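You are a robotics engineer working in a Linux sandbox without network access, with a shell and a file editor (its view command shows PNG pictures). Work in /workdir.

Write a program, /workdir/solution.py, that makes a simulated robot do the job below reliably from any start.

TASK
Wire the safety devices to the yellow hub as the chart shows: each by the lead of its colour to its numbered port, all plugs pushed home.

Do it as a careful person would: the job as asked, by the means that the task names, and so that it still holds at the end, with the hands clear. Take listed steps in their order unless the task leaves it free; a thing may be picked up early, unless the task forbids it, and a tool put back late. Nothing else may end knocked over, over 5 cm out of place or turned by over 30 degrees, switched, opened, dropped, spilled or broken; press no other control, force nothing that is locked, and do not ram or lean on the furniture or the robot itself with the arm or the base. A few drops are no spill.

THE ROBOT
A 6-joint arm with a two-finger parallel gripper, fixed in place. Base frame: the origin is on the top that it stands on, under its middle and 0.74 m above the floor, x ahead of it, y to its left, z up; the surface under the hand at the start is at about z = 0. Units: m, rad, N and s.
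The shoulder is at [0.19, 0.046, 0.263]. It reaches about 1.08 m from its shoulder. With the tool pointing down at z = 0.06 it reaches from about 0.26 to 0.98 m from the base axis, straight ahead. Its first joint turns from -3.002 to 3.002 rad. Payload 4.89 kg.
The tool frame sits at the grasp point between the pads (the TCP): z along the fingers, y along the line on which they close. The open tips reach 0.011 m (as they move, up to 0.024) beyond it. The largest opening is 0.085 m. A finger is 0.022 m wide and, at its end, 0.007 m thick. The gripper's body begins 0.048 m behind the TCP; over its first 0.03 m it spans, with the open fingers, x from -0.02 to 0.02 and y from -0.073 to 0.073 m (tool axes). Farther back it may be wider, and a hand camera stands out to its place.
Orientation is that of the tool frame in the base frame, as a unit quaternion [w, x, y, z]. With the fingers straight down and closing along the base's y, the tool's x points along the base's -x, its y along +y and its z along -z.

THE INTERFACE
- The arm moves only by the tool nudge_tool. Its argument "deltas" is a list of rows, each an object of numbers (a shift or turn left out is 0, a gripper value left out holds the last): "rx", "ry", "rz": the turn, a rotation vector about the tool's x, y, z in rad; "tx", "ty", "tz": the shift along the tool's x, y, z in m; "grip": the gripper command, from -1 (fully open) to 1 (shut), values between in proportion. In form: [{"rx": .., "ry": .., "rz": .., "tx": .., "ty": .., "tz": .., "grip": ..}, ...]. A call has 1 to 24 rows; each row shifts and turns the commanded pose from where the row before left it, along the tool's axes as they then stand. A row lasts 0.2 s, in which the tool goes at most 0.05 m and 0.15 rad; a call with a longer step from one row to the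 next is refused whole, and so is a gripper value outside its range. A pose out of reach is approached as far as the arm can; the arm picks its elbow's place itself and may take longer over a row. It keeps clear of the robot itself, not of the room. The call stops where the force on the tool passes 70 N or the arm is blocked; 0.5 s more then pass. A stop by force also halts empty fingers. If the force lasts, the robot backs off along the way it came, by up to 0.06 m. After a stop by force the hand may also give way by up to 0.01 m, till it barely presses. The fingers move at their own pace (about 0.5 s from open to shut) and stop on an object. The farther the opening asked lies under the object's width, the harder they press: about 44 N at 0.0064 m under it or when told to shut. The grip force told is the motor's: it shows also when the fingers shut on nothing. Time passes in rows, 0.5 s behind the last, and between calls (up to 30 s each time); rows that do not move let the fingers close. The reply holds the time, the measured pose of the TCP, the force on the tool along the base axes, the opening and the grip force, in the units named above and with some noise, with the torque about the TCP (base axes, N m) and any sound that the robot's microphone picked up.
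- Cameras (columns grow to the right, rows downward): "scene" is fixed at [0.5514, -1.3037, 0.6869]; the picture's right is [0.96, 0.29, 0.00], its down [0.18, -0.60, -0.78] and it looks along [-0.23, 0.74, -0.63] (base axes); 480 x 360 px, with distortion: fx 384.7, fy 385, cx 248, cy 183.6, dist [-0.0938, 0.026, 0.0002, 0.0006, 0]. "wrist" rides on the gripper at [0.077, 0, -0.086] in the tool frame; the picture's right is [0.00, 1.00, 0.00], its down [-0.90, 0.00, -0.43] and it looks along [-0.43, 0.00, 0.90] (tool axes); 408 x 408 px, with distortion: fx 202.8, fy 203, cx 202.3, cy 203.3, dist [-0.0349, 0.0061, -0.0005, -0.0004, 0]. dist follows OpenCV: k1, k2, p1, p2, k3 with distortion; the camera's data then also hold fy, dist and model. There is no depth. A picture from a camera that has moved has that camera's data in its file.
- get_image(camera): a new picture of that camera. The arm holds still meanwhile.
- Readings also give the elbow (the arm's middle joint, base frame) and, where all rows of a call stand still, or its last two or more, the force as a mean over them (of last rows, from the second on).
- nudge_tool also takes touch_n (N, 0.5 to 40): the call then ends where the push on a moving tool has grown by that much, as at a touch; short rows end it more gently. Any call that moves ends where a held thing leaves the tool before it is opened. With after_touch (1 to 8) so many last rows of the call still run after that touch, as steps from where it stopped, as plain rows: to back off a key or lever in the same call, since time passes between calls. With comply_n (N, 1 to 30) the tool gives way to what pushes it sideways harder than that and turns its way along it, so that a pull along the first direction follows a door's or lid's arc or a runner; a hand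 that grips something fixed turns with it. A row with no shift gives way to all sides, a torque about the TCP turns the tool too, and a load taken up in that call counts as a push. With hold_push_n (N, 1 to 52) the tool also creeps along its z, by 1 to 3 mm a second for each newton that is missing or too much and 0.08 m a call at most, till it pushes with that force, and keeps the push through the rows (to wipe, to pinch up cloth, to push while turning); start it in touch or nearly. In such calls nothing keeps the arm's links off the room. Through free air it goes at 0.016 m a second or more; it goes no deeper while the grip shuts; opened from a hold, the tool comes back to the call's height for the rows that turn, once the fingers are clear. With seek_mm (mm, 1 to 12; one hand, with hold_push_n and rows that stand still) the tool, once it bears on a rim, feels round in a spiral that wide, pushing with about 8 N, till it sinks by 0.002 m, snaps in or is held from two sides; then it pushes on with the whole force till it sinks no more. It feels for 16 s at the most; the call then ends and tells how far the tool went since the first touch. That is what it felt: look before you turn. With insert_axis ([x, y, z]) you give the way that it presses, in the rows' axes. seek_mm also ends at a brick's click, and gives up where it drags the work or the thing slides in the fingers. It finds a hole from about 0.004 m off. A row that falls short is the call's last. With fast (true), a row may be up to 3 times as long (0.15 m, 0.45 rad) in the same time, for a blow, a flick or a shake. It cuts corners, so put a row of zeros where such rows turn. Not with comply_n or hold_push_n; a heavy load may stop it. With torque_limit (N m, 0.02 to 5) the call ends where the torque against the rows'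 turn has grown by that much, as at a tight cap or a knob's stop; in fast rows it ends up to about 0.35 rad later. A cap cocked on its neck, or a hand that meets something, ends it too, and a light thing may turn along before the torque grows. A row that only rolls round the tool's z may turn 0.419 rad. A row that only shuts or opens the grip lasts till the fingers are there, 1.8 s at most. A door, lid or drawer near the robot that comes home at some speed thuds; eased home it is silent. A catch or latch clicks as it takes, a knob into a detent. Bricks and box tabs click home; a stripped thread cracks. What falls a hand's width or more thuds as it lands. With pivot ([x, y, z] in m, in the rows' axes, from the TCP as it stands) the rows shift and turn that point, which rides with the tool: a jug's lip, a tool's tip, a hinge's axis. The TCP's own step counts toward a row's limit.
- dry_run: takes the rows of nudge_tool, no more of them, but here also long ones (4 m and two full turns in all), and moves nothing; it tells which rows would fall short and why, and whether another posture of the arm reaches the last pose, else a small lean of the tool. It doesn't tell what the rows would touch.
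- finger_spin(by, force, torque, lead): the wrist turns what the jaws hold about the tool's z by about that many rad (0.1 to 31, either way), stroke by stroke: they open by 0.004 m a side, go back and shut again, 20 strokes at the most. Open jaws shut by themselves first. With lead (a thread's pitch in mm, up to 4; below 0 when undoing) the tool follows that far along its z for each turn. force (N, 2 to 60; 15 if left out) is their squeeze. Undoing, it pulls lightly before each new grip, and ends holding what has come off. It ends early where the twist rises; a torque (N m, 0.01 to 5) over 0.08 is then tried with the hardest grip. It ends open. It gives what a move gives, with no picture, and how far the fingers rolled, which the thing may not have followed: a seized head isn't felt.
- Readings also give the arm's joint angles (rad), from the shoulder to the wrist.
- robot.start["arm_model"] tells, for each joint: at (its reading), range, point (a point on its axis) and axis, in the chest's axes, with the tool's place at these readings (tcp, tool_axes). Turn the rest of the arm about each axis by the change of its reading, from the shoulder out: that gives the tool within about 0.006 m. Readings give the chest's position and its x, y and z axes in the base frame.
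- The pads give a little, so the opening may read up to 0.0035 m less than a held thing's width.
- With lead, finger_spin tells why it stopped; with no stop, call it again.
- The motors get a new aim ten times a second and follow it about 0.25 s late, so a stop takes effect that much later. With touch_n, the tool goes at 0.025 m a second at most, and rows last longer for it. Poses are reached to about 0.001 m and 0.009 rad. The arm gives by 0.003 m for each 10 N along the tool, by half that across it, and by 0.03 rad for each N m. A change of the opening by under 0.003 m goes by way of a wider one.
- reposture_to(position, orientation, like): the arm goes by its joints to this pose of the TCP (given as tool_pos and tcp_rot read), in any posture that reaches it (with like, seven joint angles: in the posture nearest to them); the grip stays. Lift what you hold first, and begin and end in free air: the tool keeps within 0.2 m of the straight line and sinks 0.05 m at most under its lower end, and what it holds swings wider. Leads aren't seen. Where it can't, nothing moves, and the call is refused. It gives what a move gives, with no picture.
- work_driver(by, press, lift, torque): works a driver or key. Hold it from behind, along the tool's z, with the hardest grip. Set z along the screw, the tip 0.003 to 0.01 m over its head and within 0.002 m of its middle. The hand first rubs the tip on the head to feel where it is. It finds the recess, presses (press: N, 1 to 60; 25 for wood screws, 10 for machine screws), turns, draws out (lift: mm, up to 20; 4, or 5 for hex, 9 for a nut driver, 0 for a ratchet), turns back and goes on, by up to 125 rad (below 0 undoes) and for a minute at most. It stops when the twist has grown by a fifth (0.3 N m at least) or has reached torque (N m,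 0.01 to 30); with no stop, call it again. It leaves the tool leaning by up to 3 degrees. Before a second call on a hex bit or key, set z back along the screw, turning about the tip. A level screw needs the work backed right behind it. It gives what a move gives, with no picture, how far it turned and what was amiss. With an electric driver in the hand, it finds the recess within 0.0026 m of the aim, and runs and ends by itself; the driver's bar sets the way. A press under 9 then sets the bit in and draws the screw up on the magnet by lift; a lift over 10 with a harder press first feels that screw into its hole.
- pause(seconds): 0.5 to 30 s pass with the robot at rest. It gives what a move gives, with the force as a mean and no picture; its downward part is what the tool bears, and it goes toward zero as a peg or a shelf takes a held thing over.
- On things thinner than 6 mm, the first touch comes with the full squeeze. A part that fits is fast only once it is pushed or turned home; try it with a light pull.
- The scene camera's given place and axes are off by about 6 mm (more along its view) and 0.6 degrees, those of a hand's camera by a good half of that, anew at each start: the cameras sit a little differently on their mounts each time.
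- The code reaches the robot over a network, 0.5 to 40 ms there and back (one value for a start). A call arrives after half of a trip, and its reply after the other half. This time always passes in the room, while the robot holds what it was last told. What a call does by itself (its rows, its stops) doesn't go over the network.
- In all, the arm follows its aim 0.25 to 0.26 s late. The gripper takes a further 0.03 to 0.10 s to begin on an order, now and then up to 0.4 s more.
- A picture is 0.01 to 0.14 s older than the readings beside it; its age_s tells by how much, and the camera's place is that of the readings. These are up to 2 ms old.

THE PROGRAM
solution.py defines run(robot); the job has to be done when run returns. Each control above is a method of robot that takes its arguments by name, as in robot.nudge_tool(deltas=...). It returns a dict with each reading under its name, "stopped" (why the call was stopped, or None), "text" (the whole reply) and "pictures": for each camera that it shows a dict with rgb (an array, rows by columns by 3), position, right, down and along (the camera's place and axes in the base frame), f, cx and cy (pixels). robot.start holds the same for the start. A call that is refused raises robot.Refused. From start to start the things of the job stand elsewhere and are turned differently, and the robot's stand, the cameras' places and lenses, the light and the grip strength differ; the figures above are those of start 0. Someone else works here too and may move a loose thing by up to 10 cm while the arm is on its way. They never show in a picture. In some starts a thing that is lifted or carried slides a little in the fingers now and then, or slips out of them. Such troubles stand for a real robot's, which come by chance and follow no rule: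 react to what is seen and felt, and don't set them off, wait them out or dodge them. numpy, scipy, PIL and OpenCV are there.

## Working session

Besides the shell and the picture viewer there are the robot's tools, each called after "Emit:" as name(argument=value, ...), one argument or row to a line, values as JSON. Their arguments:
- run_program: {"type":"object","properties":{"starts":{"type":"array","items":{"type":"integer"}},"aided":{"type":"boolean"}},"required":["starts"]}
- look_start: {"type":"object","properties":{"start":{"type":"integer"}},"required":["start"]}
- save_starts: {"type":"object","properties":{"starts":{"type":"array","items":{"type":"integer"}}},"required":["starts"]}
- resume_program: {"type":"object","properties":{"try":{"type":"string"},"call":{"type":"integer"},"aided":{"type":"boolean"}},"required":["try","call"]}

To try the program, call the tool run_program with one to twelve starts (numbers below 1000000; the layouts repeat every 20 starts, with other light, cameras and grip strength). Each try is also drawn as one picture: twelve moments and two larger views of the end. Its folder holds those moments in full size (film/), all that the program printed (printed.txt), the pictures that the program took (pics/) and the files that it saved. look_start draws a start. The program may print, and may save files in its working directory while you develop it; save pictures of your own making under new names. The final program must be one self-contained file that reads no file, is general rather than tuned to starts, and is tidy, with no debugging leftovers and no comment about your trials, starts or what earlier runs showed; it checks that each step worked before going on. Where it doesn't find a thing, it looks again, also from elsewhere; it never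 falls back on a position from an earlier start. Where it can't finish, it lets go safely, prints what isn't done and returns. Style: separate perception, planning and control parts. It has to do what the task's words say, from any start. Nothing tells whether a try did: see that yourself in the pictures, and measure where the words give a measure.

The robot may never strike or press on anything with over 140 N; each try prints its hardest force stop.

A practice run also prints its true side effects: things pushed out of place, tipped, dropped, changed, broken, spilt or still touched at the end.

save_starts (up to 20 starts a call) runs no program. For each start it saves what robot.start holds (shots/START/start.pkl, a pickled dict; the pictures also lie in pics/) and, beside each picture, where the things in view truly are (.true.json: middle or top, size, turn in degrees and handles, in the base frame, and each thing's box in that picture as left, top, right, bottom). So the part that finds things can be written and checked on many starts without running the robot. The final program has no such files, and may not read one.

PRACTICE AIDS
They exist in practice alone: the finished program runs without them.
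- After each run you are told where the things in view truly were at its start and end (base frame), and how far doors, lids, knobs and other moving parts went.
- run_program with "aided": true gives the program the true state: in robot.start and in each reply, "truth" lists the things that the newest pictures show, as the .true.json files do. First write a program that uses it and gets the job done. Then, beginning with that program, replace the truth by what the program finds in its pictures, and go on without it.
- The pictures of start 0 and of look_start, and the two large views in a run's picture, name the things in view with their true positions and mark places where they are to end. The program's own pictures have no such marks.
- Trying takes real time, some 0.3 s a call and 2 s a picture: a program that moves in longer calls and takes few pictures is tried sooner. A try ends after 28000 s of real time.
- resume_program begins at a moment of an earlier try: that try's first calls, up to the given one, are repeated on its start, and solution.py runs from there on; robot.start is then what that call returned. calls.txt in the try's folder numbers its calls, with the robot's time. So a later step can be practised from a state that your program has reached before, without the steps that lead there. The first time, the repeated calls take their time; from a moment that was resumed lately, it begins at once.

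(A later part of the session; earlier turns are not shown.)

```bash
cd /workdir && cat src/c_planning.py
```

```text
# ======================================================================================
# Planning
# ======================================================================================


def hand_spheres(opening):
    """The hand as spheres (x, y, z, radius) in the tool frame."""
    half = opening / 2
    end = FINGER_END - 0.0125 * (opening / 0.085) ** 3
    finger = [[x, half + y, end, 0] for x in (-0.011, 0.011) for y in (0, 0.007)]
    finger += [[x, half + 0.0035, end - back, 0.0035]
               for x in (-0.0075, 0, 0.0075) for back in (0.004, 0.012, 0.021, 0.031)]
    links = [[half + 0.011, end - 0.041, 0.008], [half + 0.022, end - 0.051, 0.008],
             [0.75 * half + 0.034, end - 0.07, 0.009], [0.3 * half + 0.053, -0.068, 0.01]]
    finger += [[x, y, z, r] for x in (-0.007, 0.007) for y, z, r in links]
    finger += [[x, half + 0.003, end - 0.047, 0.007] for x in (-0.013, 0.013)]
    finger += [[0, 0.022, -0.066, 0.02], [-0.04, 0.009, -0.075, 0.015], [-0.04, 0.009, -0.092, 0.015]]
    body = [[0, 0, -0.1, 0.04], [0, 0, -0.13, 0.04], [0, 0, -0.17, 0.045], [0, 0, -0.21, 0.048],
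            [0, 0, -0.25, 0.05], [0.082, 0, -0.095, 0.026], [0.055, 0, -0.11, 0.02]]
    return np.vstack([finger, np.array(finger) * [1, -1, 1, 1], body])


def plug_spheres(plug):
    return np.array([[*(plug.tip - back * plug.axis), radius]
                     for back, radius in ((0.003, 0.0045), (0.017, 0.007), (0.04, 0.007))])


def moved(spheres, pose):
    return np.c_[pose.to_base(spheres[:, :3]), spheres[:, 3]]


def arm_spheres(posture):
    """The links from the upper arm to the wrist as spheres in the base frame."""
    side, elbow, root, wrist = posture.side, posture.elbow, posture.wrist_root, posture.wrist
    links = [(SHOULDER + 0.138 * side, elbow + 0.138 * side, 7, 0.06),
             (elbow, elbow + 0.138 * side, 3, 0.065), (elbow, root - WRIST_SIDE * side, 10, 0.045),
             (root - (WRIST_SIDE + 0.01) * side, root, 4, 0.047), (root, wrist, 3, 0.047)]
    return np.vstack([np.c_[np.linspace(a, b, n), np.full(n, r)] for a, b, n, r in links])


def box(frame, low, high):
    low, high = np.array(low, float), np.array(high, float)
    return frame.to_base((low + high) / 2), frame.R, (high - low) / 2


class Boxes:
    """A set of turned boxes to keep away from."""

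    def __init__(self, boxes):
        self.middles, self.axes, self.halves = (np.array(part) for part in zip(*boxes))

    def distances(self, points):
        """The points' distances from each box; negative inside."""
        beyond = np.abs((points[None] - self.middles[:, None]) @ self.axes) - self.halves[:, None]
        return np.linalg.norm(np.maximum(beyond, 0), axis=2) + np.minimum(beyond.max(2), 0)

    def gaps(self, spheres):
        """Each sphere's distance from the nearest box."""
        return self.distances(spheres[:, :3]).min(0) - spheres[:, 3]

    def near(self, spheres, reach):
        """Those of the boxes that come within reach of the spheres, and at least the nearest."""
        gaps = (self.distances(spheres[:, :3]) - spheres[:, 3]).min(1)
        keep = gaps <= max(reach, gaps.min())
        return Boxes(zip(self.middles[keep], self.axes[keep], self.halves[keep]))


def furniture(board, chart, occupied):
    """The bench and what stands on it; `occupied` are the sockets that hold a plug."""
    boxes = [box(board, [-2, -2, -1], [2, 2, 0]),
             box(board, [-0.18, -0.205, -0.1], [0.048, 0.205, 0.008]),
             box(board, [-0.0175, -0.1245, -0.1], [0.0355, 0.1245, SOCKET_Z]),
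             box(board, [-0.004, -0.142, -0.1], [0.022, 0.142, 0.013]),
             box(board, [-0.177, -0.1935, -0.1], [-0.0805, 0.1935, SOCKET_Z]),
             box(board, [-0.177, -0.195, -0.1], [-0.131, 0.195, 0.087])]
    boxes += [box(level_frame(0, 0, 0), [-0.17, -0.215, 0.06], [0.155, 0.135, 0.105]),
              box(level_frame(0, 0, 0), [-0.1, -0.21, 0.1], [-0.035, -0.145, 1.2])]
    if chart is None:
        boxes.append(box(board, [-0.6, -0.35, -0.1], [-0.24, 0.32, 0.27]))
    else:
        boxes.append(box(chart, [-CHART_WIDTH / 2, -0.2, -0.12], [CHART_WIDTH / 2, CHART_HEIGHT, 0]))
    reach = np.array([PLUG_RADIUS, PLUG_RADIUS, 0])
    boxes += [box(board, s - reach, s + reach + (PLUG_LENGTH - PIN_LENGTH) * UP) for s in occupied]
    return Boxes(boxes)


class Planner:
    """Finds ways for the arm between the obstacles."""

    def __init__(self, board, obstacles):
        self.board, self.obstacles = board, obstacles

    def clearance(self, pose, hand):
        """Least gap to an obstacle; the arm's links are held to 0.01 m more than the hand."""
        posture = posture_for(pose)
        if posture is None:
            return -1.0
        spheres = np.vstack([moved(hand, pose), arm_spheres(posture) + [0, 0, 0, 0.01]])
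        return min(self.obstacles.gaps(spheres).min(), self.self_clearance(spheres[:len(hand)], posture))

    @staticmethod
    def self_clearance(hand, posture):
        """Gap between the hand and the arm's own stand, shoulder and upper arm."""
        column = np.hypot(*(hand[:, :2] - SHOULDER[:2]).T) - hand[:, 3] - 0.1
        column[hand[:, 2] > SHOULDER[2] + 0.15] = 1
        links = arm_spheres(posture)[:17]
        apart = np.linalg.norm(hand[:, None, :3] - links[:, :3], axis=2) - hand[:, 3:] - links[:, 3]
        return min(column.min(), apart.min())

    def is_free(self, a, b, hand, margin):
        """Whether the direct way keeps the margin, or what an end that is closer has of it."""
        poses = poses_between(a, b, 0.025, 0.14)
        gap_a, gap_b = self.clearance(a, hand), self.clearance(b, hand)
        previous = posture_for(a)
        for pose in poses:
            needed = min(margin, gap_a - 0.002 + 0.3 * np.linalg.norm(pose.p - a.p),
                         gap_b - 0.002 + 0.3 * np.linalg.norm(pose.p - b.p))
            posture = posture_for(pose)
            if posture is None or self.clearance(pose, hand) < needed:
                return False
            if previous is not None and np.abs(posture.joints - previous.joints).max() > 0.6:
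                return False
            previous = posture
        return True

    def among_loops(self, a, b):
        """How far the direct way goes sideways where the loops of plugged-in leads stand."""
        u, v, z = self.board.to_local(np.linspace(a.p, b.p, 12)).T
        return np.mean((u < 0.06) & (np.abs(v) < 0.22) & (z < 0.2)) * np.hypot(*(a.p - b.p)[:2])

    def way(self, start, goal, hand, anchor=None, margin=0.015):
        """Poses to pass from start to goal, or None. `anchor` is a socket that the held lead is in."""
        nodes = [start, goal]
        for end, height, pull in itertools.product((start, goal), (0.14, 0.22, 0.3, 0.38), (0, 0.1)):
            if height > end.p[2] + 0.02:
                inward = pull * np.sign(np.hypot(*(end.p - SHOULDER)[:2]) - 0.6)
                shift = -inward * unit((end.p - SHOULDER) * [1, 1, 0]) + (height - end.p[2]) * UP
                nodes.append(end.shifted(shift))
        for v, height, yaw in itertools.product((-0.15, 0.15), (0.22, 0.34), (np.pi, np.pi / 2, -np.pi / 2)):
            nodes.append(Pose(self.board.to_base([0.08, v, height]), tool_axes(self.board.yaw + yaw, 0.1)))
        nodes = nodes[:2] + [n for n in nodes[2:] if self.clearance(n, hand) > margin
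                             and (anchor is None or np.linalg.norm(n.p - anchor) < LEAD_REACH)]

        def effort(a, b):
            turning = angle_between(a.R[:, 2], b.R[:, 2]) + abs(last_joint(a) - last_joint(b))
            return 0.03 + np.hypot(np.linalg.norm(a.p - b.p), 0.2 * turning)

        queue, done = [(0.0, 0.0, [0])], set()
        while queue:
            _, cost, route = heapq.heappop(queue)
            last = route[-1]
            if last in done or (last and not self.is_free(nodes[route[-2]], nodes[last], hand, margin)):
                continue
            if last == 1:
                return [nodes[i] for i in route[1:]]
            done.add(last)
            for i in set(range(len(nodes))) - done:
                total = cost + effort(nodes[last], nodes[i]) + 2 * self.among_loops(nodes[last], nodes[i])
                heapq.heappush(queue, (total + (i != 1) * effort(nodes[i], goal), total, route + [i]))
        return None


def looking_at(target, distance, yaw, pitch):
    """The tool pose that shows the target in the free part of the hand camera's picture."""
    axes = tool_axes(yaw, pitch)
    return Pose(target - axes @ (distance * unit([-0.17, 0, 1]) + CAMERA_MOUNT), axes)


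# ---- Grasps --------------------------------------------------------------------------

Grasp = namedtuple("Grasp", "plug pose opening margin cost")
HOVER = 0.075
PAD_HALF = 0.011
TIP_SPHERES = hand_spheres(0)[:, 2] > FINGER_END - 0.015
# Openings, each with an offset of the plug from the middle between the fingers.
FINGER_GAPS = [(opening, side * offset) for opening, offsets in
               ((0.029, (0, 0.0035)), (0.023, (0, 0.0035)), (0.019, (0, 0.002)))
               for offset in offsets for side in ((-1, 1) if offset else (1,))]


def grasp_axes(axis, slant, roll):
    """Tool axes with the camera on the cable's side; `slant` is the fingers' angle to the plug."""
    below = turn(roll * axis) @ unit(axis * axis[2] - UP + [1e-6, 0, 0])
    z, x = axis * np.cos(slant) + below * np.sin(slant), below * np.cos(slant) - axis * np.sin(slant)
    return np.column_stack([x, cross(z, x), z])


class GraspSearch:
    """Searches the ways to grip a loose plug. Grasps for the port can go on to the hub; the others,
    which may also be on the cable behind the plug, only serve to shift it."""

    def __init__(self, planner, views, failures, for_port):
        self.planner, self.views, self.failures, self.for_port = planner, views, failures, for_port

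    def orientations(self, plug):
        """Tool axes with their costs, cheapest first."""
        slants = (85, 75, 65, 55, 45, 30, 15) + (() if self.for_port else (95, 105, 115, 125, 135))
        rolls = [side * roll for roll in (7, 14, 20, 28, 40, 60, 90, 120, 150) for side in (-1, 1)] + [0, 180]
        options = []
        for slant, roll, flip in itertools.product(slants, rolls, (1,) if self.for_port else (1, -1)):
            axes = grasp_axes(plug.axis, rad(slant), rad(roll)) * [flip, flip, 1]
            tilt = angle_between(axes[:, 2], -UP)
            if tilt < rad(65):
                options.append((abs(slant - 85) / 120 + 0.5 * tilt + 0.8 * abs(axes[2, 1]) + 0.2 * (flip < 0), axes))
        return sorted(options, key=lambda option: option[0])

    def placements(self, plug, axes):
        """All ways to put the fingers around the plug with these tool axes, cheapest first."""
        along = plug.axis @ axes
        stations = (0.032, 0.027, 0.037, 0.042) if self.for_port else (0.032, 0.02, 0.042, 0.07)
        station, shift, overlap, which = grid(
            stations, (0, 0.004, 0.007), (0.011, 0.008, 0.006, 0.005, 0.004, 0.003, 0.002),
            range(len(FINGER_GAPS))).T
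        which = which.astype(int)
        opening, offset = np.array(FINGER_GAPS)[which].T
        contact = np.column_stack([-np.sign(along[0] * along[2]) * shift, offset, FINGER_END - overlap])
        places = plug.tip - station[:, None] * plug.axis - contact @ axes.T
        margin = np.minimum(overlap, PAD_HALF - shift)
        past_contact = PAD_HALF * abs(along[0]) - contact[:, 0] * along[0] + overlap * along[2]
        hands = np.array([moved(hand_spheres(gap[0]), Pose(np.zeros(3), axes)) for gap in FINGER_GAPS])
        spheres = hands[which] + np.c_[places, np.zeros(len(places))][:, None]
        obstacles = self.planner.obstacles.near(spheres[0], 0.06)
        gaps = obstacles.gaps(spheres.reshape(-1, 4)).reshape(len(places), -1)
        tip_gap, body_gap = gaps[:, TIP_SPHERES].min(1), gaps[:, ~TIP_SPHERES].min(1)
        play = opening / 2 - np.abs(offset) - PLUG_RADIUS
        cost = (ramp(margin, 0.0045, 0.001) * 1.5 + ramp(margin, 0.008, 0) * 0.3 + 25 * shift
                + ramp(tip_gap, 0.002, 0) * 0.8 + ramp(tip_gap, 0.005, 0) * 0.2
                + ramp(body_gap, 0.008, 0) * 0.6 + ramp(play, 0.0075, 0) ** 2 * 0.9
                + 25 * np.abs(station - GRIP_POINT))
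        for failed in self.failures:
            apart = np.linalg.norm(places - failed.p, axis=1) / 0.01
            cost += 1.5 * np.exp(-apart ** 2 - np.sum(turn_between(failed.R, axes) ** 2) / 0.3 ** 2)
        fits = (tip_gap > 0.0002) & (body_gap > 0.001)
        if self.for_port:
            fits &= (margin > 0.0025) & (station - past_contact > PIN_LENGTH + 0.0025)
        chosen = np.flatnonzero(fits)
        cost = cost[chosen] + 6 * self.crowding(places[chosen], axes, opening[chosen], offset[chosen])
        return [Grasp(plug, Pose(places[i], axes), opening[i], margin[i], c)
                for c, i in sorted(zip(cost, chosen))[:3]]

    def crowding(self, places, axes, opening, offset):
        """The share of the room needed by the fingers that is taken up by leads."""
        if not len(places):
            return np.zeros(0)
        x, side, outward, back = grid(np.linspace(-0.012, 0.012, 5), (-1, 1), (0, 0.5, 1), (0.002, 0.014)).T
        inner = offset[:, None] + side * (PLUG_RADIUS + 0.0035)
        y = inner + outward * (side * (opening[:, None] / 2 + 0.008) - inner)
        local = np.stack(np.broadcast_arrays(x, y, FINGER_END - back), -1)
        return clutter(self.views, self.planner.board, places[:, None] + local @ axes.T).mean(1)

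    def best(self, plug):
        """The cheapest grasp of the plug, or None."""
        best, hand = None, hand_spheres(0.019)
        for cost, axes in self.orientations(plug):
            if best is not None and cost + 0.2 > best.cost:
                break
            rough = Pose(plug.middle - 0.02 * axes[:, 2], axes)
            if self.planner.clearance(rough, hand[~TIP_SPHERES]) < -0.025:
                continue
            for grasp in self.placements(plug, axes):
                fingers = hand_spheres(grasp.opening)
                if all(self.planner.clearance(grasp.pose.backed(back), fingers) > 0 for back in (0, 0.02, 0.045, HOVER)):
                    stretched = ramp(posture_for(grasp.pose).joints[2], 0.55, 0.25)
                    total = cost + grasp.cost + 0.4 * stretched + 5 * max(0, 0.85 - plug.quality)
                    if best is None or total < best.cost:
                        best = grasp._replace(cost=total)
                    break
        return best


def in_hand(plug, pose):
    """The plug in the tool frame once the fingers have closed on it and centred it."""
    middle, axis = pose.to_local(plug.middle), plug.axis @ pose.R
    return Plug(middle * [1, 0, 1], unit(axis * [1, 0, 1]), plug.quality)


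def upright_over(socket, held, yaw):
    """The tool pose that stands the held plug upright with its tip on the socket."""
    axes = tool_axes(yaw, np.arctan2(-held.axis[0], held.axis[2]))
    return Pose(socket - axes @ held.tip, axes)


def seated_plug(socket):
    return Plug(socket + (GRIP_POINT - PIN_LENGTH) * UP, -UP, 1.0)


def around_seated(socket, yaw, pitch):
    """The tool pose with the fingers around the body of a seated plug."""
    axes = tool_axes(yaw, pitch)
    depth = np.interp(pitch, rad([10, 75]), [0.012, 0.017])
    return Pose(seated_plug(socket).middle - depth * axes[:, 2], axes)


def laid_down(spot, yaw, slope, held, hand):
    """The tool pose that brings the held plug just over the bench, its tip towards `yaw`."""
    side = np.sign(held.axis[0])
    axes = tool_axes(yaw + np.pi * (side < 0), side * (np.arcsin(held.axis[2]) - slope))
    pose = Pose(spot - axes @ held.middle, axes)
    spheres = moved(np.vstack([hand, plug_spheres(held)]), pose)
    return pose.shifted((spot[2] + 0.003 - np.min(spheres[:, 2] - spheres[:, 3])) * UP)
```

```bash
cd /workdir && cat src/b_perception.py
```

```text
# ======================================================================================
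# Perception
# ======================================================================================

# Hue (degrees), its tolerance and the least saturation of each colour.
TINTS = {"red": (1, 13, 0.45), "orange": (24, 11, 0.5), "yellow": (47, 12, 0.5),
         "green": (122, 40, 0.3), "blue": (216, 24, 0.3), "purple": (280, 32, 0.25)}


def ramp(x, low, high):
    return np.clip((x - float(low)) / float(high - low), 0, 1)


def sample(image, pixels):
    """Bilinear values of an image at an array of pixels; zero outside of it."""
    flat = np.asarray(pixels, np.float32).reshape(-1, 2)
    padded = np.zeros((-(-len(flat) // 1024) * 1024, 2), np.float32)
    padded[:len(flat)] = flat
    values = cv2.remap(image, padded.reshape(-1, 1024, 2), None, cv2.INTER_LINEAR)
    return values.reshape(len(padded), -1)[:len(flat)].reshape(pixels.shape[:-1] + image.shape[2:])


class View:
    """A picture with its camera."""

    def __init__(self, picture):
        self.rgb = np.asarray(picture["rgb"], np.float32) / 255
        left, _, right = np.linalg.svd(np.column_stack(
            [picture["right"], picture["down"], picture["along"]]))
        self.eye = Pose(np.array(picture["position"], float), left @ right)
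        self.focal = np.array([picture["f"], picture.get("fy", picture["f"])])
        self.centre = np.array([picture["cx"], picture["cy"]])
        self.distortion = np.array(picture.get("dist", np.zeros(5)), float)
        self.hsv = cv2.cvtColor(self.rgb, cv2.COLOR_RGB2HSV)
        self.tints = {}

    def project(self, points, eye=None):
        local = (eye or self.eye).to_local(points)
        depth = np.maximum(local[..., 2], 1e-3)
        x, y = np.clip(local[..., 0] / depth, -1.6, 1.6), np.clip(local[..., 1] / depth, -1.6, 1.6)
        k1, k2, p1, p2, k3 = self.distortion
        r2 = x * x + y * y
        gain = 1 + r2 * (k1 + r2 * (k2 + r2 * k3))
        bent = np.stack([x * gain + 2 * p1 * x * y + p2 * (r2 + 2 * x * x),
                         y * gain + 2 * p2 * x * y + p1 * (r2 + 2 * y * y)], -1)
        return bent * self.focal + self.centre

    def at_height(self, pixel, z):
        """Where the ray through a pixel meets the height (or a column of heights) z."""
        matrix = np.array([[self.focal[0], 0, self.centre[0]], [0, self.focal[1], self.centre[1]], [0, 0, 1]])
        ray = self.eye.R @ np.r_[cv2.undistortPoints(np.array([[pixel]], float), matrix, self.distortion).ravel(), 1]
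        return self.eye.p + ray * (z - self.eye.p[2]) / min(ray[2], -1e-3)

    def is_open(self, pixels):
        """Whether pixels of a hand camera lie in the picture and clear of the hand."""
        right, down = np.moveaxis((pixels - self.centre) / self.focal, -1, 0)
        inside = ((pixels > 2) & (pixels < np.array(self.rgb.shape[1::-1]) - 3)).all(-1)
        return inside & (down < 0.07 + np.maximum(0, 0.55 * (np.abs(right) - 0.22)))

    @cached_property
    def leads(self):
        """Two layers: the colour of any coloured lead, and white."""
        return np.dstack([np.max([self.tint(colour) for colour in COLOURS[:-1]], 0), self.tint("white")])

    def tint(self, colour):
        """How much each pixel is of this colour, from 0 to 1."""
        if colour not in self.tints:
            self.tints[colour] = self.measure_tint(colour)
        return self.tints[colour]

    def measure_tint(self, colour):
        hue, saturation, value = np.moveaxis(self.hsv, -1, 0)
        if colour == "white":
            dim = np.percentile(value[:len(value) // 2], 20)
            return ramp(saturation, 0.38, 0.26) * ramp(value, min(1.25 * dim, 0.45), min(1.6 * dim, 0.6))
        middle, tolerance, least = TINTS[colour]
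        off = np.abs((hue - middle + 180) % 360 - 180)
        return (ramp(off, 1.25 * tolerance, 0.75 * tolerance)
                * ramp(saturation, least - 0.1, least + 0.1) * ramp(value, 0.05, 0.12))


def placed(frames, points):
    """Points given in a level frame, for many frames (x, y, yaw) at once."""
    c, s = np.cos(frames[:, 2:3]), np.sin(frames[:, 2:3])
    x = frames[:, 0:1] + c * points[:, 0] - s * points[:, 1]
    y = frames[:, 1:2] + s * points[:, 0] + c * points[:, 1]
    return np.stack([x, y, np.broadcast_to(points[:, 2], x.shape)], -1)


def climb(score, start, spread, rounds=8, count=200):
    """Cross-entropy search near `start` for the best of a vectorised score."""
    random = np.random.default_rng(0)
    best, best_score = np.asarray(start, float), -np.inf
    root = np.diag(spread)
    for _ in range(rounds):
        trials = best + random.standard_normal((count, len(best))) @ root.T
        trials[0] = best
        scores = score(trials)
        top = np.argsort(-scores)[:count // 8]
        offsets = trials[top] - best
        root = np.linalg.cholesky(0.75 * offsets.T @ offsets / len(top) + 0.15 * root @ root.T)
        best, best_score = trials[top[0]], scores[top[0]]
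    return best, best_score


# ---- The board -----------------------------------------------------------------------

HUB_TOP = grid([-0.008, 0.009, 0.026], np.linspace(-0.115, 0.115, 8), [SOCKET_Z])
HUB_SURROUND = np.vstack([grid([-0.06, 0.085], np.linspace(-0.11, 0.11, 5), [0.01]),
                          grid([-0.01, 0.03], [-0.175, 0.175], [0.01])])
DEVICE_MARKS = {"red": [[-0.155, -0.17, 0.062], [-0.155, -0.034, 0.055]],
                "green": [[-0.155, -0.102, 0.052]], "orange": [[-0.155, 0.17, 0.065]]}


def find_board(view):
    """Rough board frame from the yellow hub and the devices' colours, or None."""
    yellow = view.tint("yellow")
    marks = {colour: cv2.GaussianBlur(cv2.dilate(view.tint(colour), np.ones((3, 3))), (0, 0), 1.5)
             for colour in DEVICE_MARKS}

    def mean(image, frames, points):
        return sample(image, view.project(placed(frames, np.array(points)))).mean(1)

    def score(frames):
        total = mean(yellow, frames, HUB_TOP) - mean(yellow, frames, HUB_SURROUND)
        return total + sum(mean(marks[c], frames, DEVICE_MARKS[c]) for c in marks) / 3

    spots = grid(np.arange(-0.9, 1.0, 0.012), np.arange(-0.9, 0.9, 0.012), [SOCKET_Z])
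    spots = spots[np.linalg.norm(spots - SHOULDER, axis=1) < 0.95]
    spots = spots[sample(yellow, view.project(spots)) > 0.5]
    if not len(spots):
        return None
    frames = np.vstack([np.c_[spots[:, :2], np.full(len(spots), yaw)]
                        for yaw in rad(np.arange(-180, 180, 7.5))])
    scores = np.concatenate([score(part) for part in np.array_split(frames, 48)])
    best, quality = climb(score, frames[np.argmax(scores)], [0.006, 0.006, 0.04])
    return level_frame(*best) if quality > 1.15 else None


def flattened(view, frame, xs, ys, z=0.0):
    """The picture laid out on a plane of the frame: rows along xs, columns along ys."""
    points = frame.to_base(grid(xs, ys, [z])).reshape(len(xs), len(ys), 3)
    return sample(view.rgb, view.project(points))


def socket_map(view, board, us, vs):
    """How much each spot of the sockets' plane looks like a socket: an even disc in an even ring."""
    flat = flattened(view, board, us, vs, SOCKET_Z)
    radius = np.linalg.norm(grid(np.arange(-8, 9), np.arange(-8, 9)), axis=1).reshape(17, 17)
    means, spread = [], 0
    for weights in (ramp(radius, 5, 4), ramp(radius, 5, 6) * ramp(radius, 8.5, 7.5)):
        kernel = (weights / weights.sum()).astype(np.float32)
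        means.append(cv2.filter2D(flat, -1, kernel))
        spread += np.sqrt(np.abs(cv2.filter2D(flat ** 2, -1, kernel) - means[-1] ** 2).sum(2))
    contrast = np.linalg.norm(means[0] - means[1], axis=2)
    return contrast / (spread + 0.3 * contrast + 0.1)


def snap_to_sockets(view, board):
    """The board frame near a rough one that puts the twelve sockets on what looks like them."""
    us, vs = np.arange(-0.17, 0.06, 0.001), np.arange(-0.23, 0.23, 0.001)
    likeness = cv2.GaussianBlur(socket_map(view, board, us, vs) ** 2, (0, 0), 1.5)
    shifts = grid(np.arange(-0.024, 0.024, 0.002), np.arange(-0.024, 0.024, 0.002), rad(np.arange(-8, 8.1, 0.5)))
    spots = placed(shifts, np.vstack([PORTS, SOCKETS]))
    u, v, yaw = shifts[np.argmax(sample(likeness, (spots[..., 1::-1] - [vs[0], us[0]]) * 1000).sum(1))]
    return level_frame(*board.to_base([u, v, 0])[:2], board.yaw + yaw)


def sight_socket(view, board, socket, reach):
    """The pixel of a socket within `reach` of where it is expected, or None."""
    steps = np.arange(-reach - 0.009, reach + 0.0091, 0.001)
    likeness = socket_map(view, board, socket[0] + steps, socket[1] + steps)[8:-8, 8:-8]
    i, j = np.unravel_index(np.argmax(likeness), likeness.shape)
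    if likeness[i, j] < 0.6 or min(i, j) == 0 or max(i, j) == len(likeness) - 1:
        return None
    weights = np.maximum(likeness - 0.6 * likeness[i, j], 0).ravel()
    spots = grid(steps[8:-8], steps[8:-8], [0])
    weights *= np.linalg.norm(spots[:, :2] - steps[[i + 8, j + 8]], axis=1) < 0.004
    pixel = view.project(board.to_base(socket + weights @ spots / weights.sum()))
    return pixel if view.is_open(pixel) else None


def remounted(eye, mount):
    """A hand camera's given frame, corrected for how it really sits (shift and turn)."""
    return Pose(eye.to_base(mount[:3]), eye.R @ turn(mount[3:]))


def calibrate(views, board):
    """The exact board frame and the hand camera's mount, from the sockets in several views."""
    given = [view.eye for view in views]
    sockets = np.vstack([PORTS, SOCKETS])
    doubt = np.array([0.02, 0.02, 0.1, 0.001] + [0.004] * 3 + [0.007] * 3)
    start = np.array([*board.p[:2], board.yaw] + [0.0] * 7)
    fit = start
    for reach in (0.011, 0.004):
        sightings = [(k, socket, sight_socket(view, board, socket, reach))
                     for k, view in enumerate(views) for socket in sockets]
        sightings = [s for s in sightings if s[2] is not None]

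        def misfit(x):
            frame, eyes = level_frame(*x[:4]), [remounted(eye, x[4:]) for eye in given]
            errors = [views[k].project(frame.to_base(socket), eyes[k]) - pixel
                      for k, socket, pixel in sightings]
            return np.r_[np.ravel(errors), 0.3 * (x - start) / doubt]

        for scale in (2.0, 0.5):
            fit = least_squares(misfit, fit, loss="cauchy", f_scale=scale, x_scale=doubt).x
        board = level_frame(*fit[:4])
        for view, eye in zip(views, given):
            view.eye = remounted(eye, fit[4:])
    agreeing = np.sum(np.linalg.norm(misfit(fit)[:-len(fit)].reshape(-1, 2), axis=1) < 1.2)
    return board, fit[4:], agreeing / (len(sockets) * len(views))


# ---- The chart -----------------------------------------------------------------------

# Chart frame: origin in the middle of its lower edge, x to the reader's right, y up its face.
CHART_LEAN, CHART_WIDTH, CHART_HEIGHT = 0.566, 0.435, 0.314
CHART_ROWS = 0.227 - 0.04 * np.arange(6)
NAME_COLUMN, PORT_COLUMN, STRIPE_DROP = -0.143, 0.154, 0.008
DEVICES = ("E-STOP", "ENABLE", "GATE", "BARRIER", "SCANNER", "LAMP")
COLOURS = ("red", "orange", "green", "blue", "purple", "white")

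Lead = namedtuple("Lead", "colour device port")


def chart_frame(x, y, yaw, lean=CHART_LEAN, z=0.0):
    face = heading(yaw) * np.cos(lean) + UP * np.sin(lean)
    right = heading(yaw + np.pi / 2)
    return Pose(np.array([x, y, z]), np.column_stack([right, cross(face, right), face]))


def find_chart(view, board):
    """The chart's frame from its column of yellow boxes and its stripes, or None."""
    def on_rows(xs, drops):
        points = grid(xs, np.add.outer(CHART_ROWS, drops).ravel(), [0])
        return chart_frame(0, 0, 0).to_base(points)

    boxes = on_rows(PORT_COLUMN + np.array([-0.02, 0.02]), [-0.01, 0, 0.01])
    stripes = on_rows([-0.072, -0.02, 0.04, 0.12], [-STRIPE_DROP])
    paper = np.vstack([on_rows([-0.065, 0.12], [0.003, 0.019]), on_rows([-0.092, -0.19, 0.19], [0]),
                       on_rows(PORT_COLUMN + np.array([-0.015, 0.015]), [0.02])])
    maps = [view.tint("yellow"), ramp(view.hsv[..., 1], 0.3, 0.55), ramp(view.hsv[..., 2], 0.1, 0.3)]

    def scorer(blur):
        yellow, vivid, lit = (cv2.GaussianBlur(m, (0, 0), blur) for m in maps)
        parts = ((yellow, boxes), (vivid * (1 - yellow), stripes), (lit * (1 - vivid), paper))
        return lambda frames: sum(sample(image, view.project(placed(frames, points))).mean(1)
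                                  for image, points in parts)

    places = grid(np.arange(-0.42, -0.17, 0.01), np.arange(-0.2, 0.2, 0.01), rad(np.arange(-36, 37, 4)))
    frames = np.c_[board.to_base(places * [1, 1, 0])[:, :2], places[:, 2] + board.yaw]
    scores = np.concatenate(list(map(scorer(2.0), np.array_split(frames, 10))))
    fits = [climb(scorer(0.8), frames[i], [0.005, 0.005, 0.03]) for i in np.argsort(-scores)[:4]]
    best, quality = max(fits, key=lambda fit: fit[1])
    return chart_frame(*best) if quality > 2.0 else None


def lettering(text, width, height):
    """A blurred picture of the text that fills the given size, with a margin."""
    image = np.zeros((120, 80 * len(text) + 60), np.uint8)
    cv2.putText(image, text, (20, 95), cv2.FONT_HERSHEY_SIMPLEX, 3, 255, 12)
    x, y, w, h = cv2.boundingRect(image)
    ink = cv2.resize(image[y:y + h, x:x + w], (width, height), interpolation=cv2.INTER_AREA)
    return cv2.GaussianBlur(np.pad(ink, 3).astype(np.float32), (0, 0), 1.3)


def read_column(view, chart, column, half_width, texts, sizes):
    """Which text stands in which row, and by how much that beats the next best reading."""
    xs = column + np.arange(-half_width, half_width, 0.001)
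    fits = np.zeros((len(CHART_ROWS), len(texts)))
    for i, row in enumerate(CHART_ROWS):
        cell = flattened(view, chart, xs, row - np.arange(-0.018, 0.018, 0.001))[..., 0].T
        ink = cv2.GaussianBlur(-cell, (0, 0), 0.8)
        for j, text in enumerate(texts):
            fits[i, j] = max(cv2.matchTemplate(ink, lettering(text, *size), cv2.TM_CCOEFF_NORMED).max()
                             for size in sizes(text))
    orders = np.array(list(itertools.permutations(range(len(texts)))))
    totals = fits[np.arange(len(texts)), orders].sum(1)
    first, second = np.argsort(-totals)[:2]
    return orders[first], totals[first] - totals[second]


def read_chart(view, chart):
    """The leads that the chart lists, and how sure the reading is."""
    devices, device_margin = read_column(
        view, chart, NAME_COLUMN, 0.062, DEVICES,
        lambda text: [(int(len(text) * pitch), 17) for pitch in np.arange(13.5, 18.6, 0.5) if len(text) * pitch < 116])
    ports, port_margin = read_column(
        view, chart, PORT_COLUMN, 0.02, "123456", lambda text: [(w, h) for w in (14, 16) for h in (22, 24)])
    stripes = grid(CHART_ROWS - STRIPE_DROP, np.linspace(-0.07, 0.12, 20), [0])[:, [1, 0, 2]]
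    pixels = view.project(chart.to_base(stripes)).reshape(6, -1, 2)
    shares = [sample(view.tint(colour), pixels).mean(1) for colour in COLOURS[:-1]]
    _, colours = linear_sum_assignment(np.column_stack(shares + [1 - sum(shares)]), maximize=True)
    leads = [Lead(COLOURS[c], int(d), int(p)) for c, d, p in zip(colours, devices, ports)]
    return leads, min(device_margin, port_margin)


# ---- Plugs ---------------------------------------------------------------------------


class Plug(namedtuple("Plug", "middle axis quality")):
    """A plug: the point where it is gripped, the direction of its tip, and how well it was seen."""

    @property
    def tip(self):
        return self.middle + GRIP_POINT * self.axis

    @property
    def numbers(self):
        return np.r_[self.middle, np.arctan2(self.axis[1], self.axis[0]), -np.arcsin(self.axis[2])]


def plug_axes(numbers):
    yaw, slope = numbers[..., 3], numbers[..., 4]
    return np.stack([np.cos(yaw) * np.cos(slope), np.sin(yaw) * np.cos(slope), -np.sin(slope)], -1)


# Probes are points on and around a plug as a camera sees it. A row holds (in mm) the distance from
# the tip, the offset across, the offset towards the camera and the offset to the rim that makes the
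# outline; for edges, then the direction (along, across) out of the part.


def skin(stations, radius, angles=(0,)):
    return [[s, radius * np.sin(a), radius * np.cos(a), 0, 0, 0] for s in stations for a in angles]


def sides(stations, radius, which=(-1, 1)):
    return [[s, side * radius, 0, 0, 0, side] for s in stations for side in which]


def arc(station, radius, angles, way=1, outline=0):
    return [[station, radius * np.sin(a), (1 - abs(outline)) * radius * np.cos(a),
             outline * radius * np.cos(a), way, 0] for a in angles]


def probe_table(groups):
    """All probes of the named groups as one array, and each probe's group."""
    table = np.vstack(list(groups.values())) * [0.001, 0.001, 0.001, 0.001, 1, 1]
    return table, np.repeat(list(groups), [len(rows) for rows in groups.values()])


PROBES, PROBE_GROUPS = probe_table({
    "body": skin((25, 29, 33, 37, 41), 7, (-0.65, 0, 0.65)),
    "tail": skin((48, 52), 4) + skin((58, 62), 2.5),
    "ring": skin((15, 19), 7, (-0.6, 0, 0.6)),
    "pin": skin((3, 7), 4.2, (-0.6, 0.6)),
    "flank": [row[:5] + [0] for row in sides((27, 33, 39), 10.5) + sides((52, 57), 7.5)],
    "ring edge": sides((14.5, 19.5), 7),
    "seam": arc(22, 7, (-0.7, -0.25, 0.25, 0.7), -1),
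    "pin edge": sides((2.5, 6), 4.25) + arc(0, 4.25, (-0.4, 0.4), -1, 1),
    "pin root": arc(12, 7, (-0.3, 0.3)),
    "left edge": sides((24, 28.5, 33, 37.5, 42), 7, [-1]),
    "right edge": sides((24, 28.5, 33, 37.5, 42), 7, [1]),
    "left tail": sides([50], 4.1, [-1]) + sides([53.5], 3.65, [-1]) + arc(44, 7, [-1.05], 1, -1),
    "right tail": sides([50], 4.1, [1]) + sides([53.5], 3.65, [1]) + arc(44, 7, [1.05], 1, -1),
})

# The lines of an upright plug seen from above its tail, each with its weight: the places where
# there is no edge count against it.
FRONT = (-0.8, -0.4, 0, 0.4, 0.8)
LINES = {
    "seam": (1.5, arc(22, 7, FRONT)),
    "ring end": (1.0, arc(12, 7, FRONT)),
    "shoulder": (0.6, arc(41.5, 7, FRONT)),
    "far shoulder": (0.8, arc(42, 7, (-2.3, -1.95, 1.95, 2.3))),
    "tail": (0.5, sides((50, 53), 3.9)),
    "tail end": (0.5, arc(54, 3.6, (-2.1, -0.7, 0, 0.7, 2.1))),
    "pin": (1.2, arc(0, 4.25, (-0.5, 0, 0.5)) + sides((2.5,), 4.25)),
    "plain body": (-1.5, sum((arc(station, 7, (-0.5, 0.5)) for station in (25.5, 29, 32.5, 36)), [])),
    "plain ring": (-0.4, arc(17, 7, (-0.5, 0.5))),
}


class PlugSight:
    """Scores plug poses of one colour against one view."""

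    def __init__(self, view, colour):
        self.view, self.colour = view, colour
        self.tint = view.tint(colour)
        shade = np.log(view.rgb + 0.1)
        self.layers = np.dstack([shade, self.tint])
        self.blurred = cv2.GaussianBlur(self.layers, (0, 0), 1.0)

    def pixels(self, numbers, probes, slack):
        """The probes' pixels: edges just inside, and once more just outside."""
        axis, sight = plug_axes(numbers), numbers[:, :3] - self.view.eye.p
        across = unit(np.cross(axis, sight) + 1e-9)
        towards = np.cross(axis, across)
        facing = np.sum(unit(sight) * axis, 1, keepdims=True)
        frame = np.stack([-axis, across, towards, towards * np.sign(facing)], 1)
        points = (numbers[:, :3] + GRIP_POINT * axis)[:, None] + probes[:, :4] @ frame
        step = slack * np.linalg.norm(sight, axis=1)[:, None, None] / self.view.focal[0]
        stretch = 1 / np.sqrt(np.maximum(1 - facing ** 2, 0.15))
        outward = step * (probes[:, 4:] @ np.stack([-axis * stretch, across], 1))
        edge = probes[:, 4:].any(1)
        return self.view.project(points - outward), self.view.project((points + outward)[:, edge]), edge

    def score(self, numbers, rough=False, with_pin=True):
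        inner, outer, edge = self.pixels(numbers, PROBES, 2.2 if rough else 1.1)
        layers = self.blurred if rough else self.layers
        inside, outside = sample(layers, inner), sample(layers, outer)
        tint, light = inside[..., 3], inside[..., :3].mean(2)
        change = inside[:, edge] - outside
        contrast = np.linalg.norm(change[..., :3], axis=2)
        contrast = contrast / (contrast + 0.35)
        darker = -change[..., :3].mean(2)
        darker = darker / (np.abs(darker) + 0.25)

        def mean(values, group):
            groups = PROBE_GROUPS if values.shape[1] == len(PROBES) else PROBE_GROUPS[edge]
            return values[:, groups == group].mean(1)

        skin = light[:, PROBE_GROUPS == "body"].reshape(-1, 5, 3)
        cues = [(2.0, mean(tint, "body")), (0.6, mean(tint, "tail")),
                (0.8, ramp(np.abs(np.diff(skin, axis=1)).mean((1, 2)), 0.25, 0.02))]
        if with_pin:
            cues += [(0.8, ramp(mean(light, "ring") - mean(light, "pin"), 0, 0.6) * (1 - mean(tint, "pin"))),
                     (0.6, mean(darker, "pin edge")), (0.5, mean(darker, "pin root"))]
        cues += [(weight, mean(contrast, group)) for weight, group in (
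            (0.8, "left edge"), (0.8, "right edge"), (0.45, "left tail"), (0.45, "right tail"),
            (0.4, "ring edge"), (0.7, "seam"))]
        if self.colour == "white":
            cues += [(0.8 * with_pin, ramp(mean(light, "body") - mean(light, "pin"), 0.3, 1.0)),
                     (0.5, np.abs(mean(darker, "left edge"))), (0.5, np.abs(mean(darker, "right edge"))),
                     (0.7, ramp(np.abs(mean(light, "body") - mean(light, "tail")), 0.5, 0.1))]
        else:
            cues += [(1.2, 1 - mean(tint, "flank")), (0.6, 1 - mean(tint, "ring")),
                     (0.7, mean(change[..., 3], "seam"))]
        weights, values = map(np.array, zip(*cues))
        return np.exp(weights @ np.log(np.maximum(values, 0) + 0.06) / weights.sum())

    def line_score(self, numbers, without=()):
        """How well a plug's lines lie on the picture's edges, whatever the shade."""
        lines = {name: rows for name, (_, rows) in LINES.items() if name not in without}
        probes, groups = probe_table(lines)
        inner, outer, _ = self.pixels(numbers, probes, 1.1)
        contrast = np.linalg.norm((sample(self.layers, inner) - sample(self.layers, outer))[..., :3], axis=2)
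        contrast = contrast / (contrast + 0.22)
        return sum(LINES[name][0] * contrast[:, groups == name].mean(1) for name in lines)

    def sees(self, point):
        return self.view.is_open(self.view.project(point))

    def seeds(self, width, allowed):
        """Pixels that may be a plug's body or pin, each with its distance from the tip."""
        def blob(image, size):
            return cv2.GaussianBlur(image, (0, 0), 0.3 * size) - cv2.GaussianBlur(image, (0, 0), size)

        light = self.layers[..., :3].mean(2)
        near_tint = ramp(cv2.GaussianBlur(self.tint, (0, 0), 1.5 * width), 0, 0.1)
        maps = [(GRIP_POINT, blob(self.tint, width) * (self.tint > 0.5), 0.15),
                (0.006, blob(-light, 0.6 * width) * near_tint, 0.15)]
        if self.colour == "white":
            maps.append((GRIP_POINT, blob(light, width) * self.tint, 0.05))
        for station, image, least in maps:
            peaks = (image == cv2.dilate(image, np.ones((7, 7)))) & (image > least)
            pixels = np.argwhere(peaks)[:, ::-1].astype(float)
            pixels = pixels[self.view.is_open(pixels)] if len(pixels) else pixels
            pixels = [pixel for pixel in pixels if allowed(pixel)]
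            for pixel in sorted(pixels, key=lambda p: -image[int(p[1]), int(p[0])])[:25]:
                yield pixel, station


def ground_under(board, points):
    """Height of the bench, or of the part of the board, under each point."""
    u, v, _ = np.moveaxis(board.to_local(points), -1, 0)
    plate = (u > -0.177) & (u < 0.045) & (np.abs(v) < 0.2)
    hub = (u > -0.015) & (u < 0.033) & (np.abs(v) < 0.122)
    devices = (u > -0.175) & (u < -0.083) & (np.abs(v) < 0.192)
    controls = (u > -0.175) & (u < -0.133) & (np.abs(v) < 0.192)
    return board.p[2] + np.select([controls, hub | devices, plate], [0.075, SOCKET_Z, 0.008], 0)


def joint_score(sights, board, numbers, rough=False):
    """Mean score over the views, less a penalty for sinking into what the plug lies on."""
    axis = plug_axes(numbers)
    spine = numbers[:, None, :3] + np.array([0.03, 0.018, 0, -0.011])[:, None] * axis[:, None]
    radii = np.array([0.004, 0.007, 0.007, 0.007]) * np.cos(numbers[:, 4:5])
    sunk = np.clip(ground_under(board, spine) + radii - spine[..., 2] - 0.001, 0, 0.008).max(1)
    return np.mean([sight.score(numbers, rough) for sight in sights], 0) - 30 * sunk


def refine_plug(sights, board, numbers):
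    """The best fit near a guess. A plug that may as well lie flat is taken to lie flat."""
    sights = [sight for sight in sights if sight.sees(numbers[:3])]
    if not sights:
        return Plug(numbers[:3], plug_axes(numbers), 0.0)

    def score(trials):
        return joint_score(sights, board, trials)

    steps = np.array([0.002, 0.002, 0.003, 0.1, 0.12])
    numbers, _ = climb(lambda trials: joint_score(sights, board, trials, True), numbers, steps, 4, 120)
    numbers, quality = climb(score, numbers, 0.5 * steps, 8, 120)
    lying = ground_under(board, numbers[:3]) + PLUG_RADIUS
    if abs(numbers[2] - lying) < 0.008 and abs(numbers[4]) < 0.25:
        start = sights[-1].view.at_height(sights[-1].view.project(numbers[:3]), lying)
        flat, flat_quality = climb(score, np.r_[start, numbers[3], 0], [1e-3, 1e-3, 1e-7, 0.04, 1e-7], 6, 80)
        if flat_quality > quality - 0.012:
            numbers, quality = flat, flat_quality
    return Plug(numbers[:3], plug_axes(numbers), quality * (1 if len(sights) > 1 else 0.9))


def find_plugs(views, board, chart, colour, least=0.6):
    """The plugs of this colour that lie in view, best seen first."""
    sights = [PlugSight(view, colour) for view in views]
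    shapes = grid([0.006, 0.013, 0.022, 0.032, 0.044, 0.056], rad(np.arange(0, 360, 15)), [0.0, 0.45, 0.9])
    shapes = shapes[shapes[:, 0] + 0.02 > 0.03 * np.sin(shapes[:, 2])]
    guesses = []
    for sight in sights[:2]:
        view = sight.view

        def on_bench(pixel):
            spot = view.at_height(pixel, board.p[2] + 0.02)
            (u, v, _), (x, _, before) = board.to_local(spot), chart.to_local(spot)
            behind_chart = abs(x) < CHART_WIDTH / 2 and before < 0
            return -0.45 < u < BENCH_EDGE + 0.03 and abs(v) < 0.63 and not behind_chart

        width = 2 * PLUG_RADIUS * view.focal[0] / (1.1 * (view.eye.p[2] - board.p[2]))
        for pixel, station in sight.seeds(width, on_bench):
            numbers = np.c_[view.at_height(pixel, board.p[2] + shapes[:, :1]), shapes[:, 1:]]
            numbers[:, :3] -= (GRIP_POINT - station) * plug_axes(numbers)
            seeing = [other for other in sights if other is sight or other.sees(numbers[0, :3])]
            scores = joint_score(seeing, board, numbers, True)
            guesses += [(scores[i], numbers[i]) for i in np.argsort(-scores)[:2]]
    tried, plugs = [], []
    for score, numbers in sorted(guesses, key=lambda guess: -guess[0]):
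        tip = numbers[:3] + GRIP_POINT * plug_axes(numbers)
        if score < 0.6 * least or len(tried) >= 8:
            break
        if all(np.linalg.norm(tip - other) > 0.008 for other in tried):
            tried.append(tip)
            plugs.append(refine_plug(sights, board, numbers))
    found = []
    for plug in sorted(plugs, key=lambda plug: -plug.quality):
        if plug.quality > least and all(np.linalg.norm(plug.middle - other.middle) > 0.012
                                        and all(np.linalg.norm(np.subtract(*view.project([other.middle, plug.middle]))) > 5 for view in views)
                                        for other in found):
            found.append(plug)
    return found


def fit_seated(views, socket, colour):
    """How well the views show a plug upright in the socket, and how far it stands above home."""
    heights = np.arange(-0.002, 0.0125, 0.0005)
    offsets = grid(heights, (-0.001, 0, 0.001), (-0.001, 0, 0.001))[:, ::-1]
    numbers = np.c_[socket + (GRIP_POINT - PIN_LENGTH) * UP + offsets, np.tile([0, np.pi / 2], (len(offsets), 1))]
    scores = np.array([PlugSight(view, colour).score(numbers, with_pin=False).reshape(len(heights), -1).max(1)
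                       for view in views])
    clearest = scores[np.argsort(-scores.max(1))[:2]].mean(0)
    return clearest.max(), heights[np.argmax(clearest)]


def clutter(views, board, points):
    """How far each point is taken up by a lead: all views must show one there."""
    shares = [np.full(points.shape[:-1], np.nan)]
    for view in views:
        pixels = view.project(points)
        share = sample(view.leads, pixels)
        on_bench = np.abs(board.to_local(points)[..., 1]) > 0.21
        share = np.where(on_bench, share.max(-1), share[..., 0])
        shares.append(np.where(view.is_open(pixels), share, np.nan))
    return np.nan_to_num(np.fmin.reduce(shares))
```

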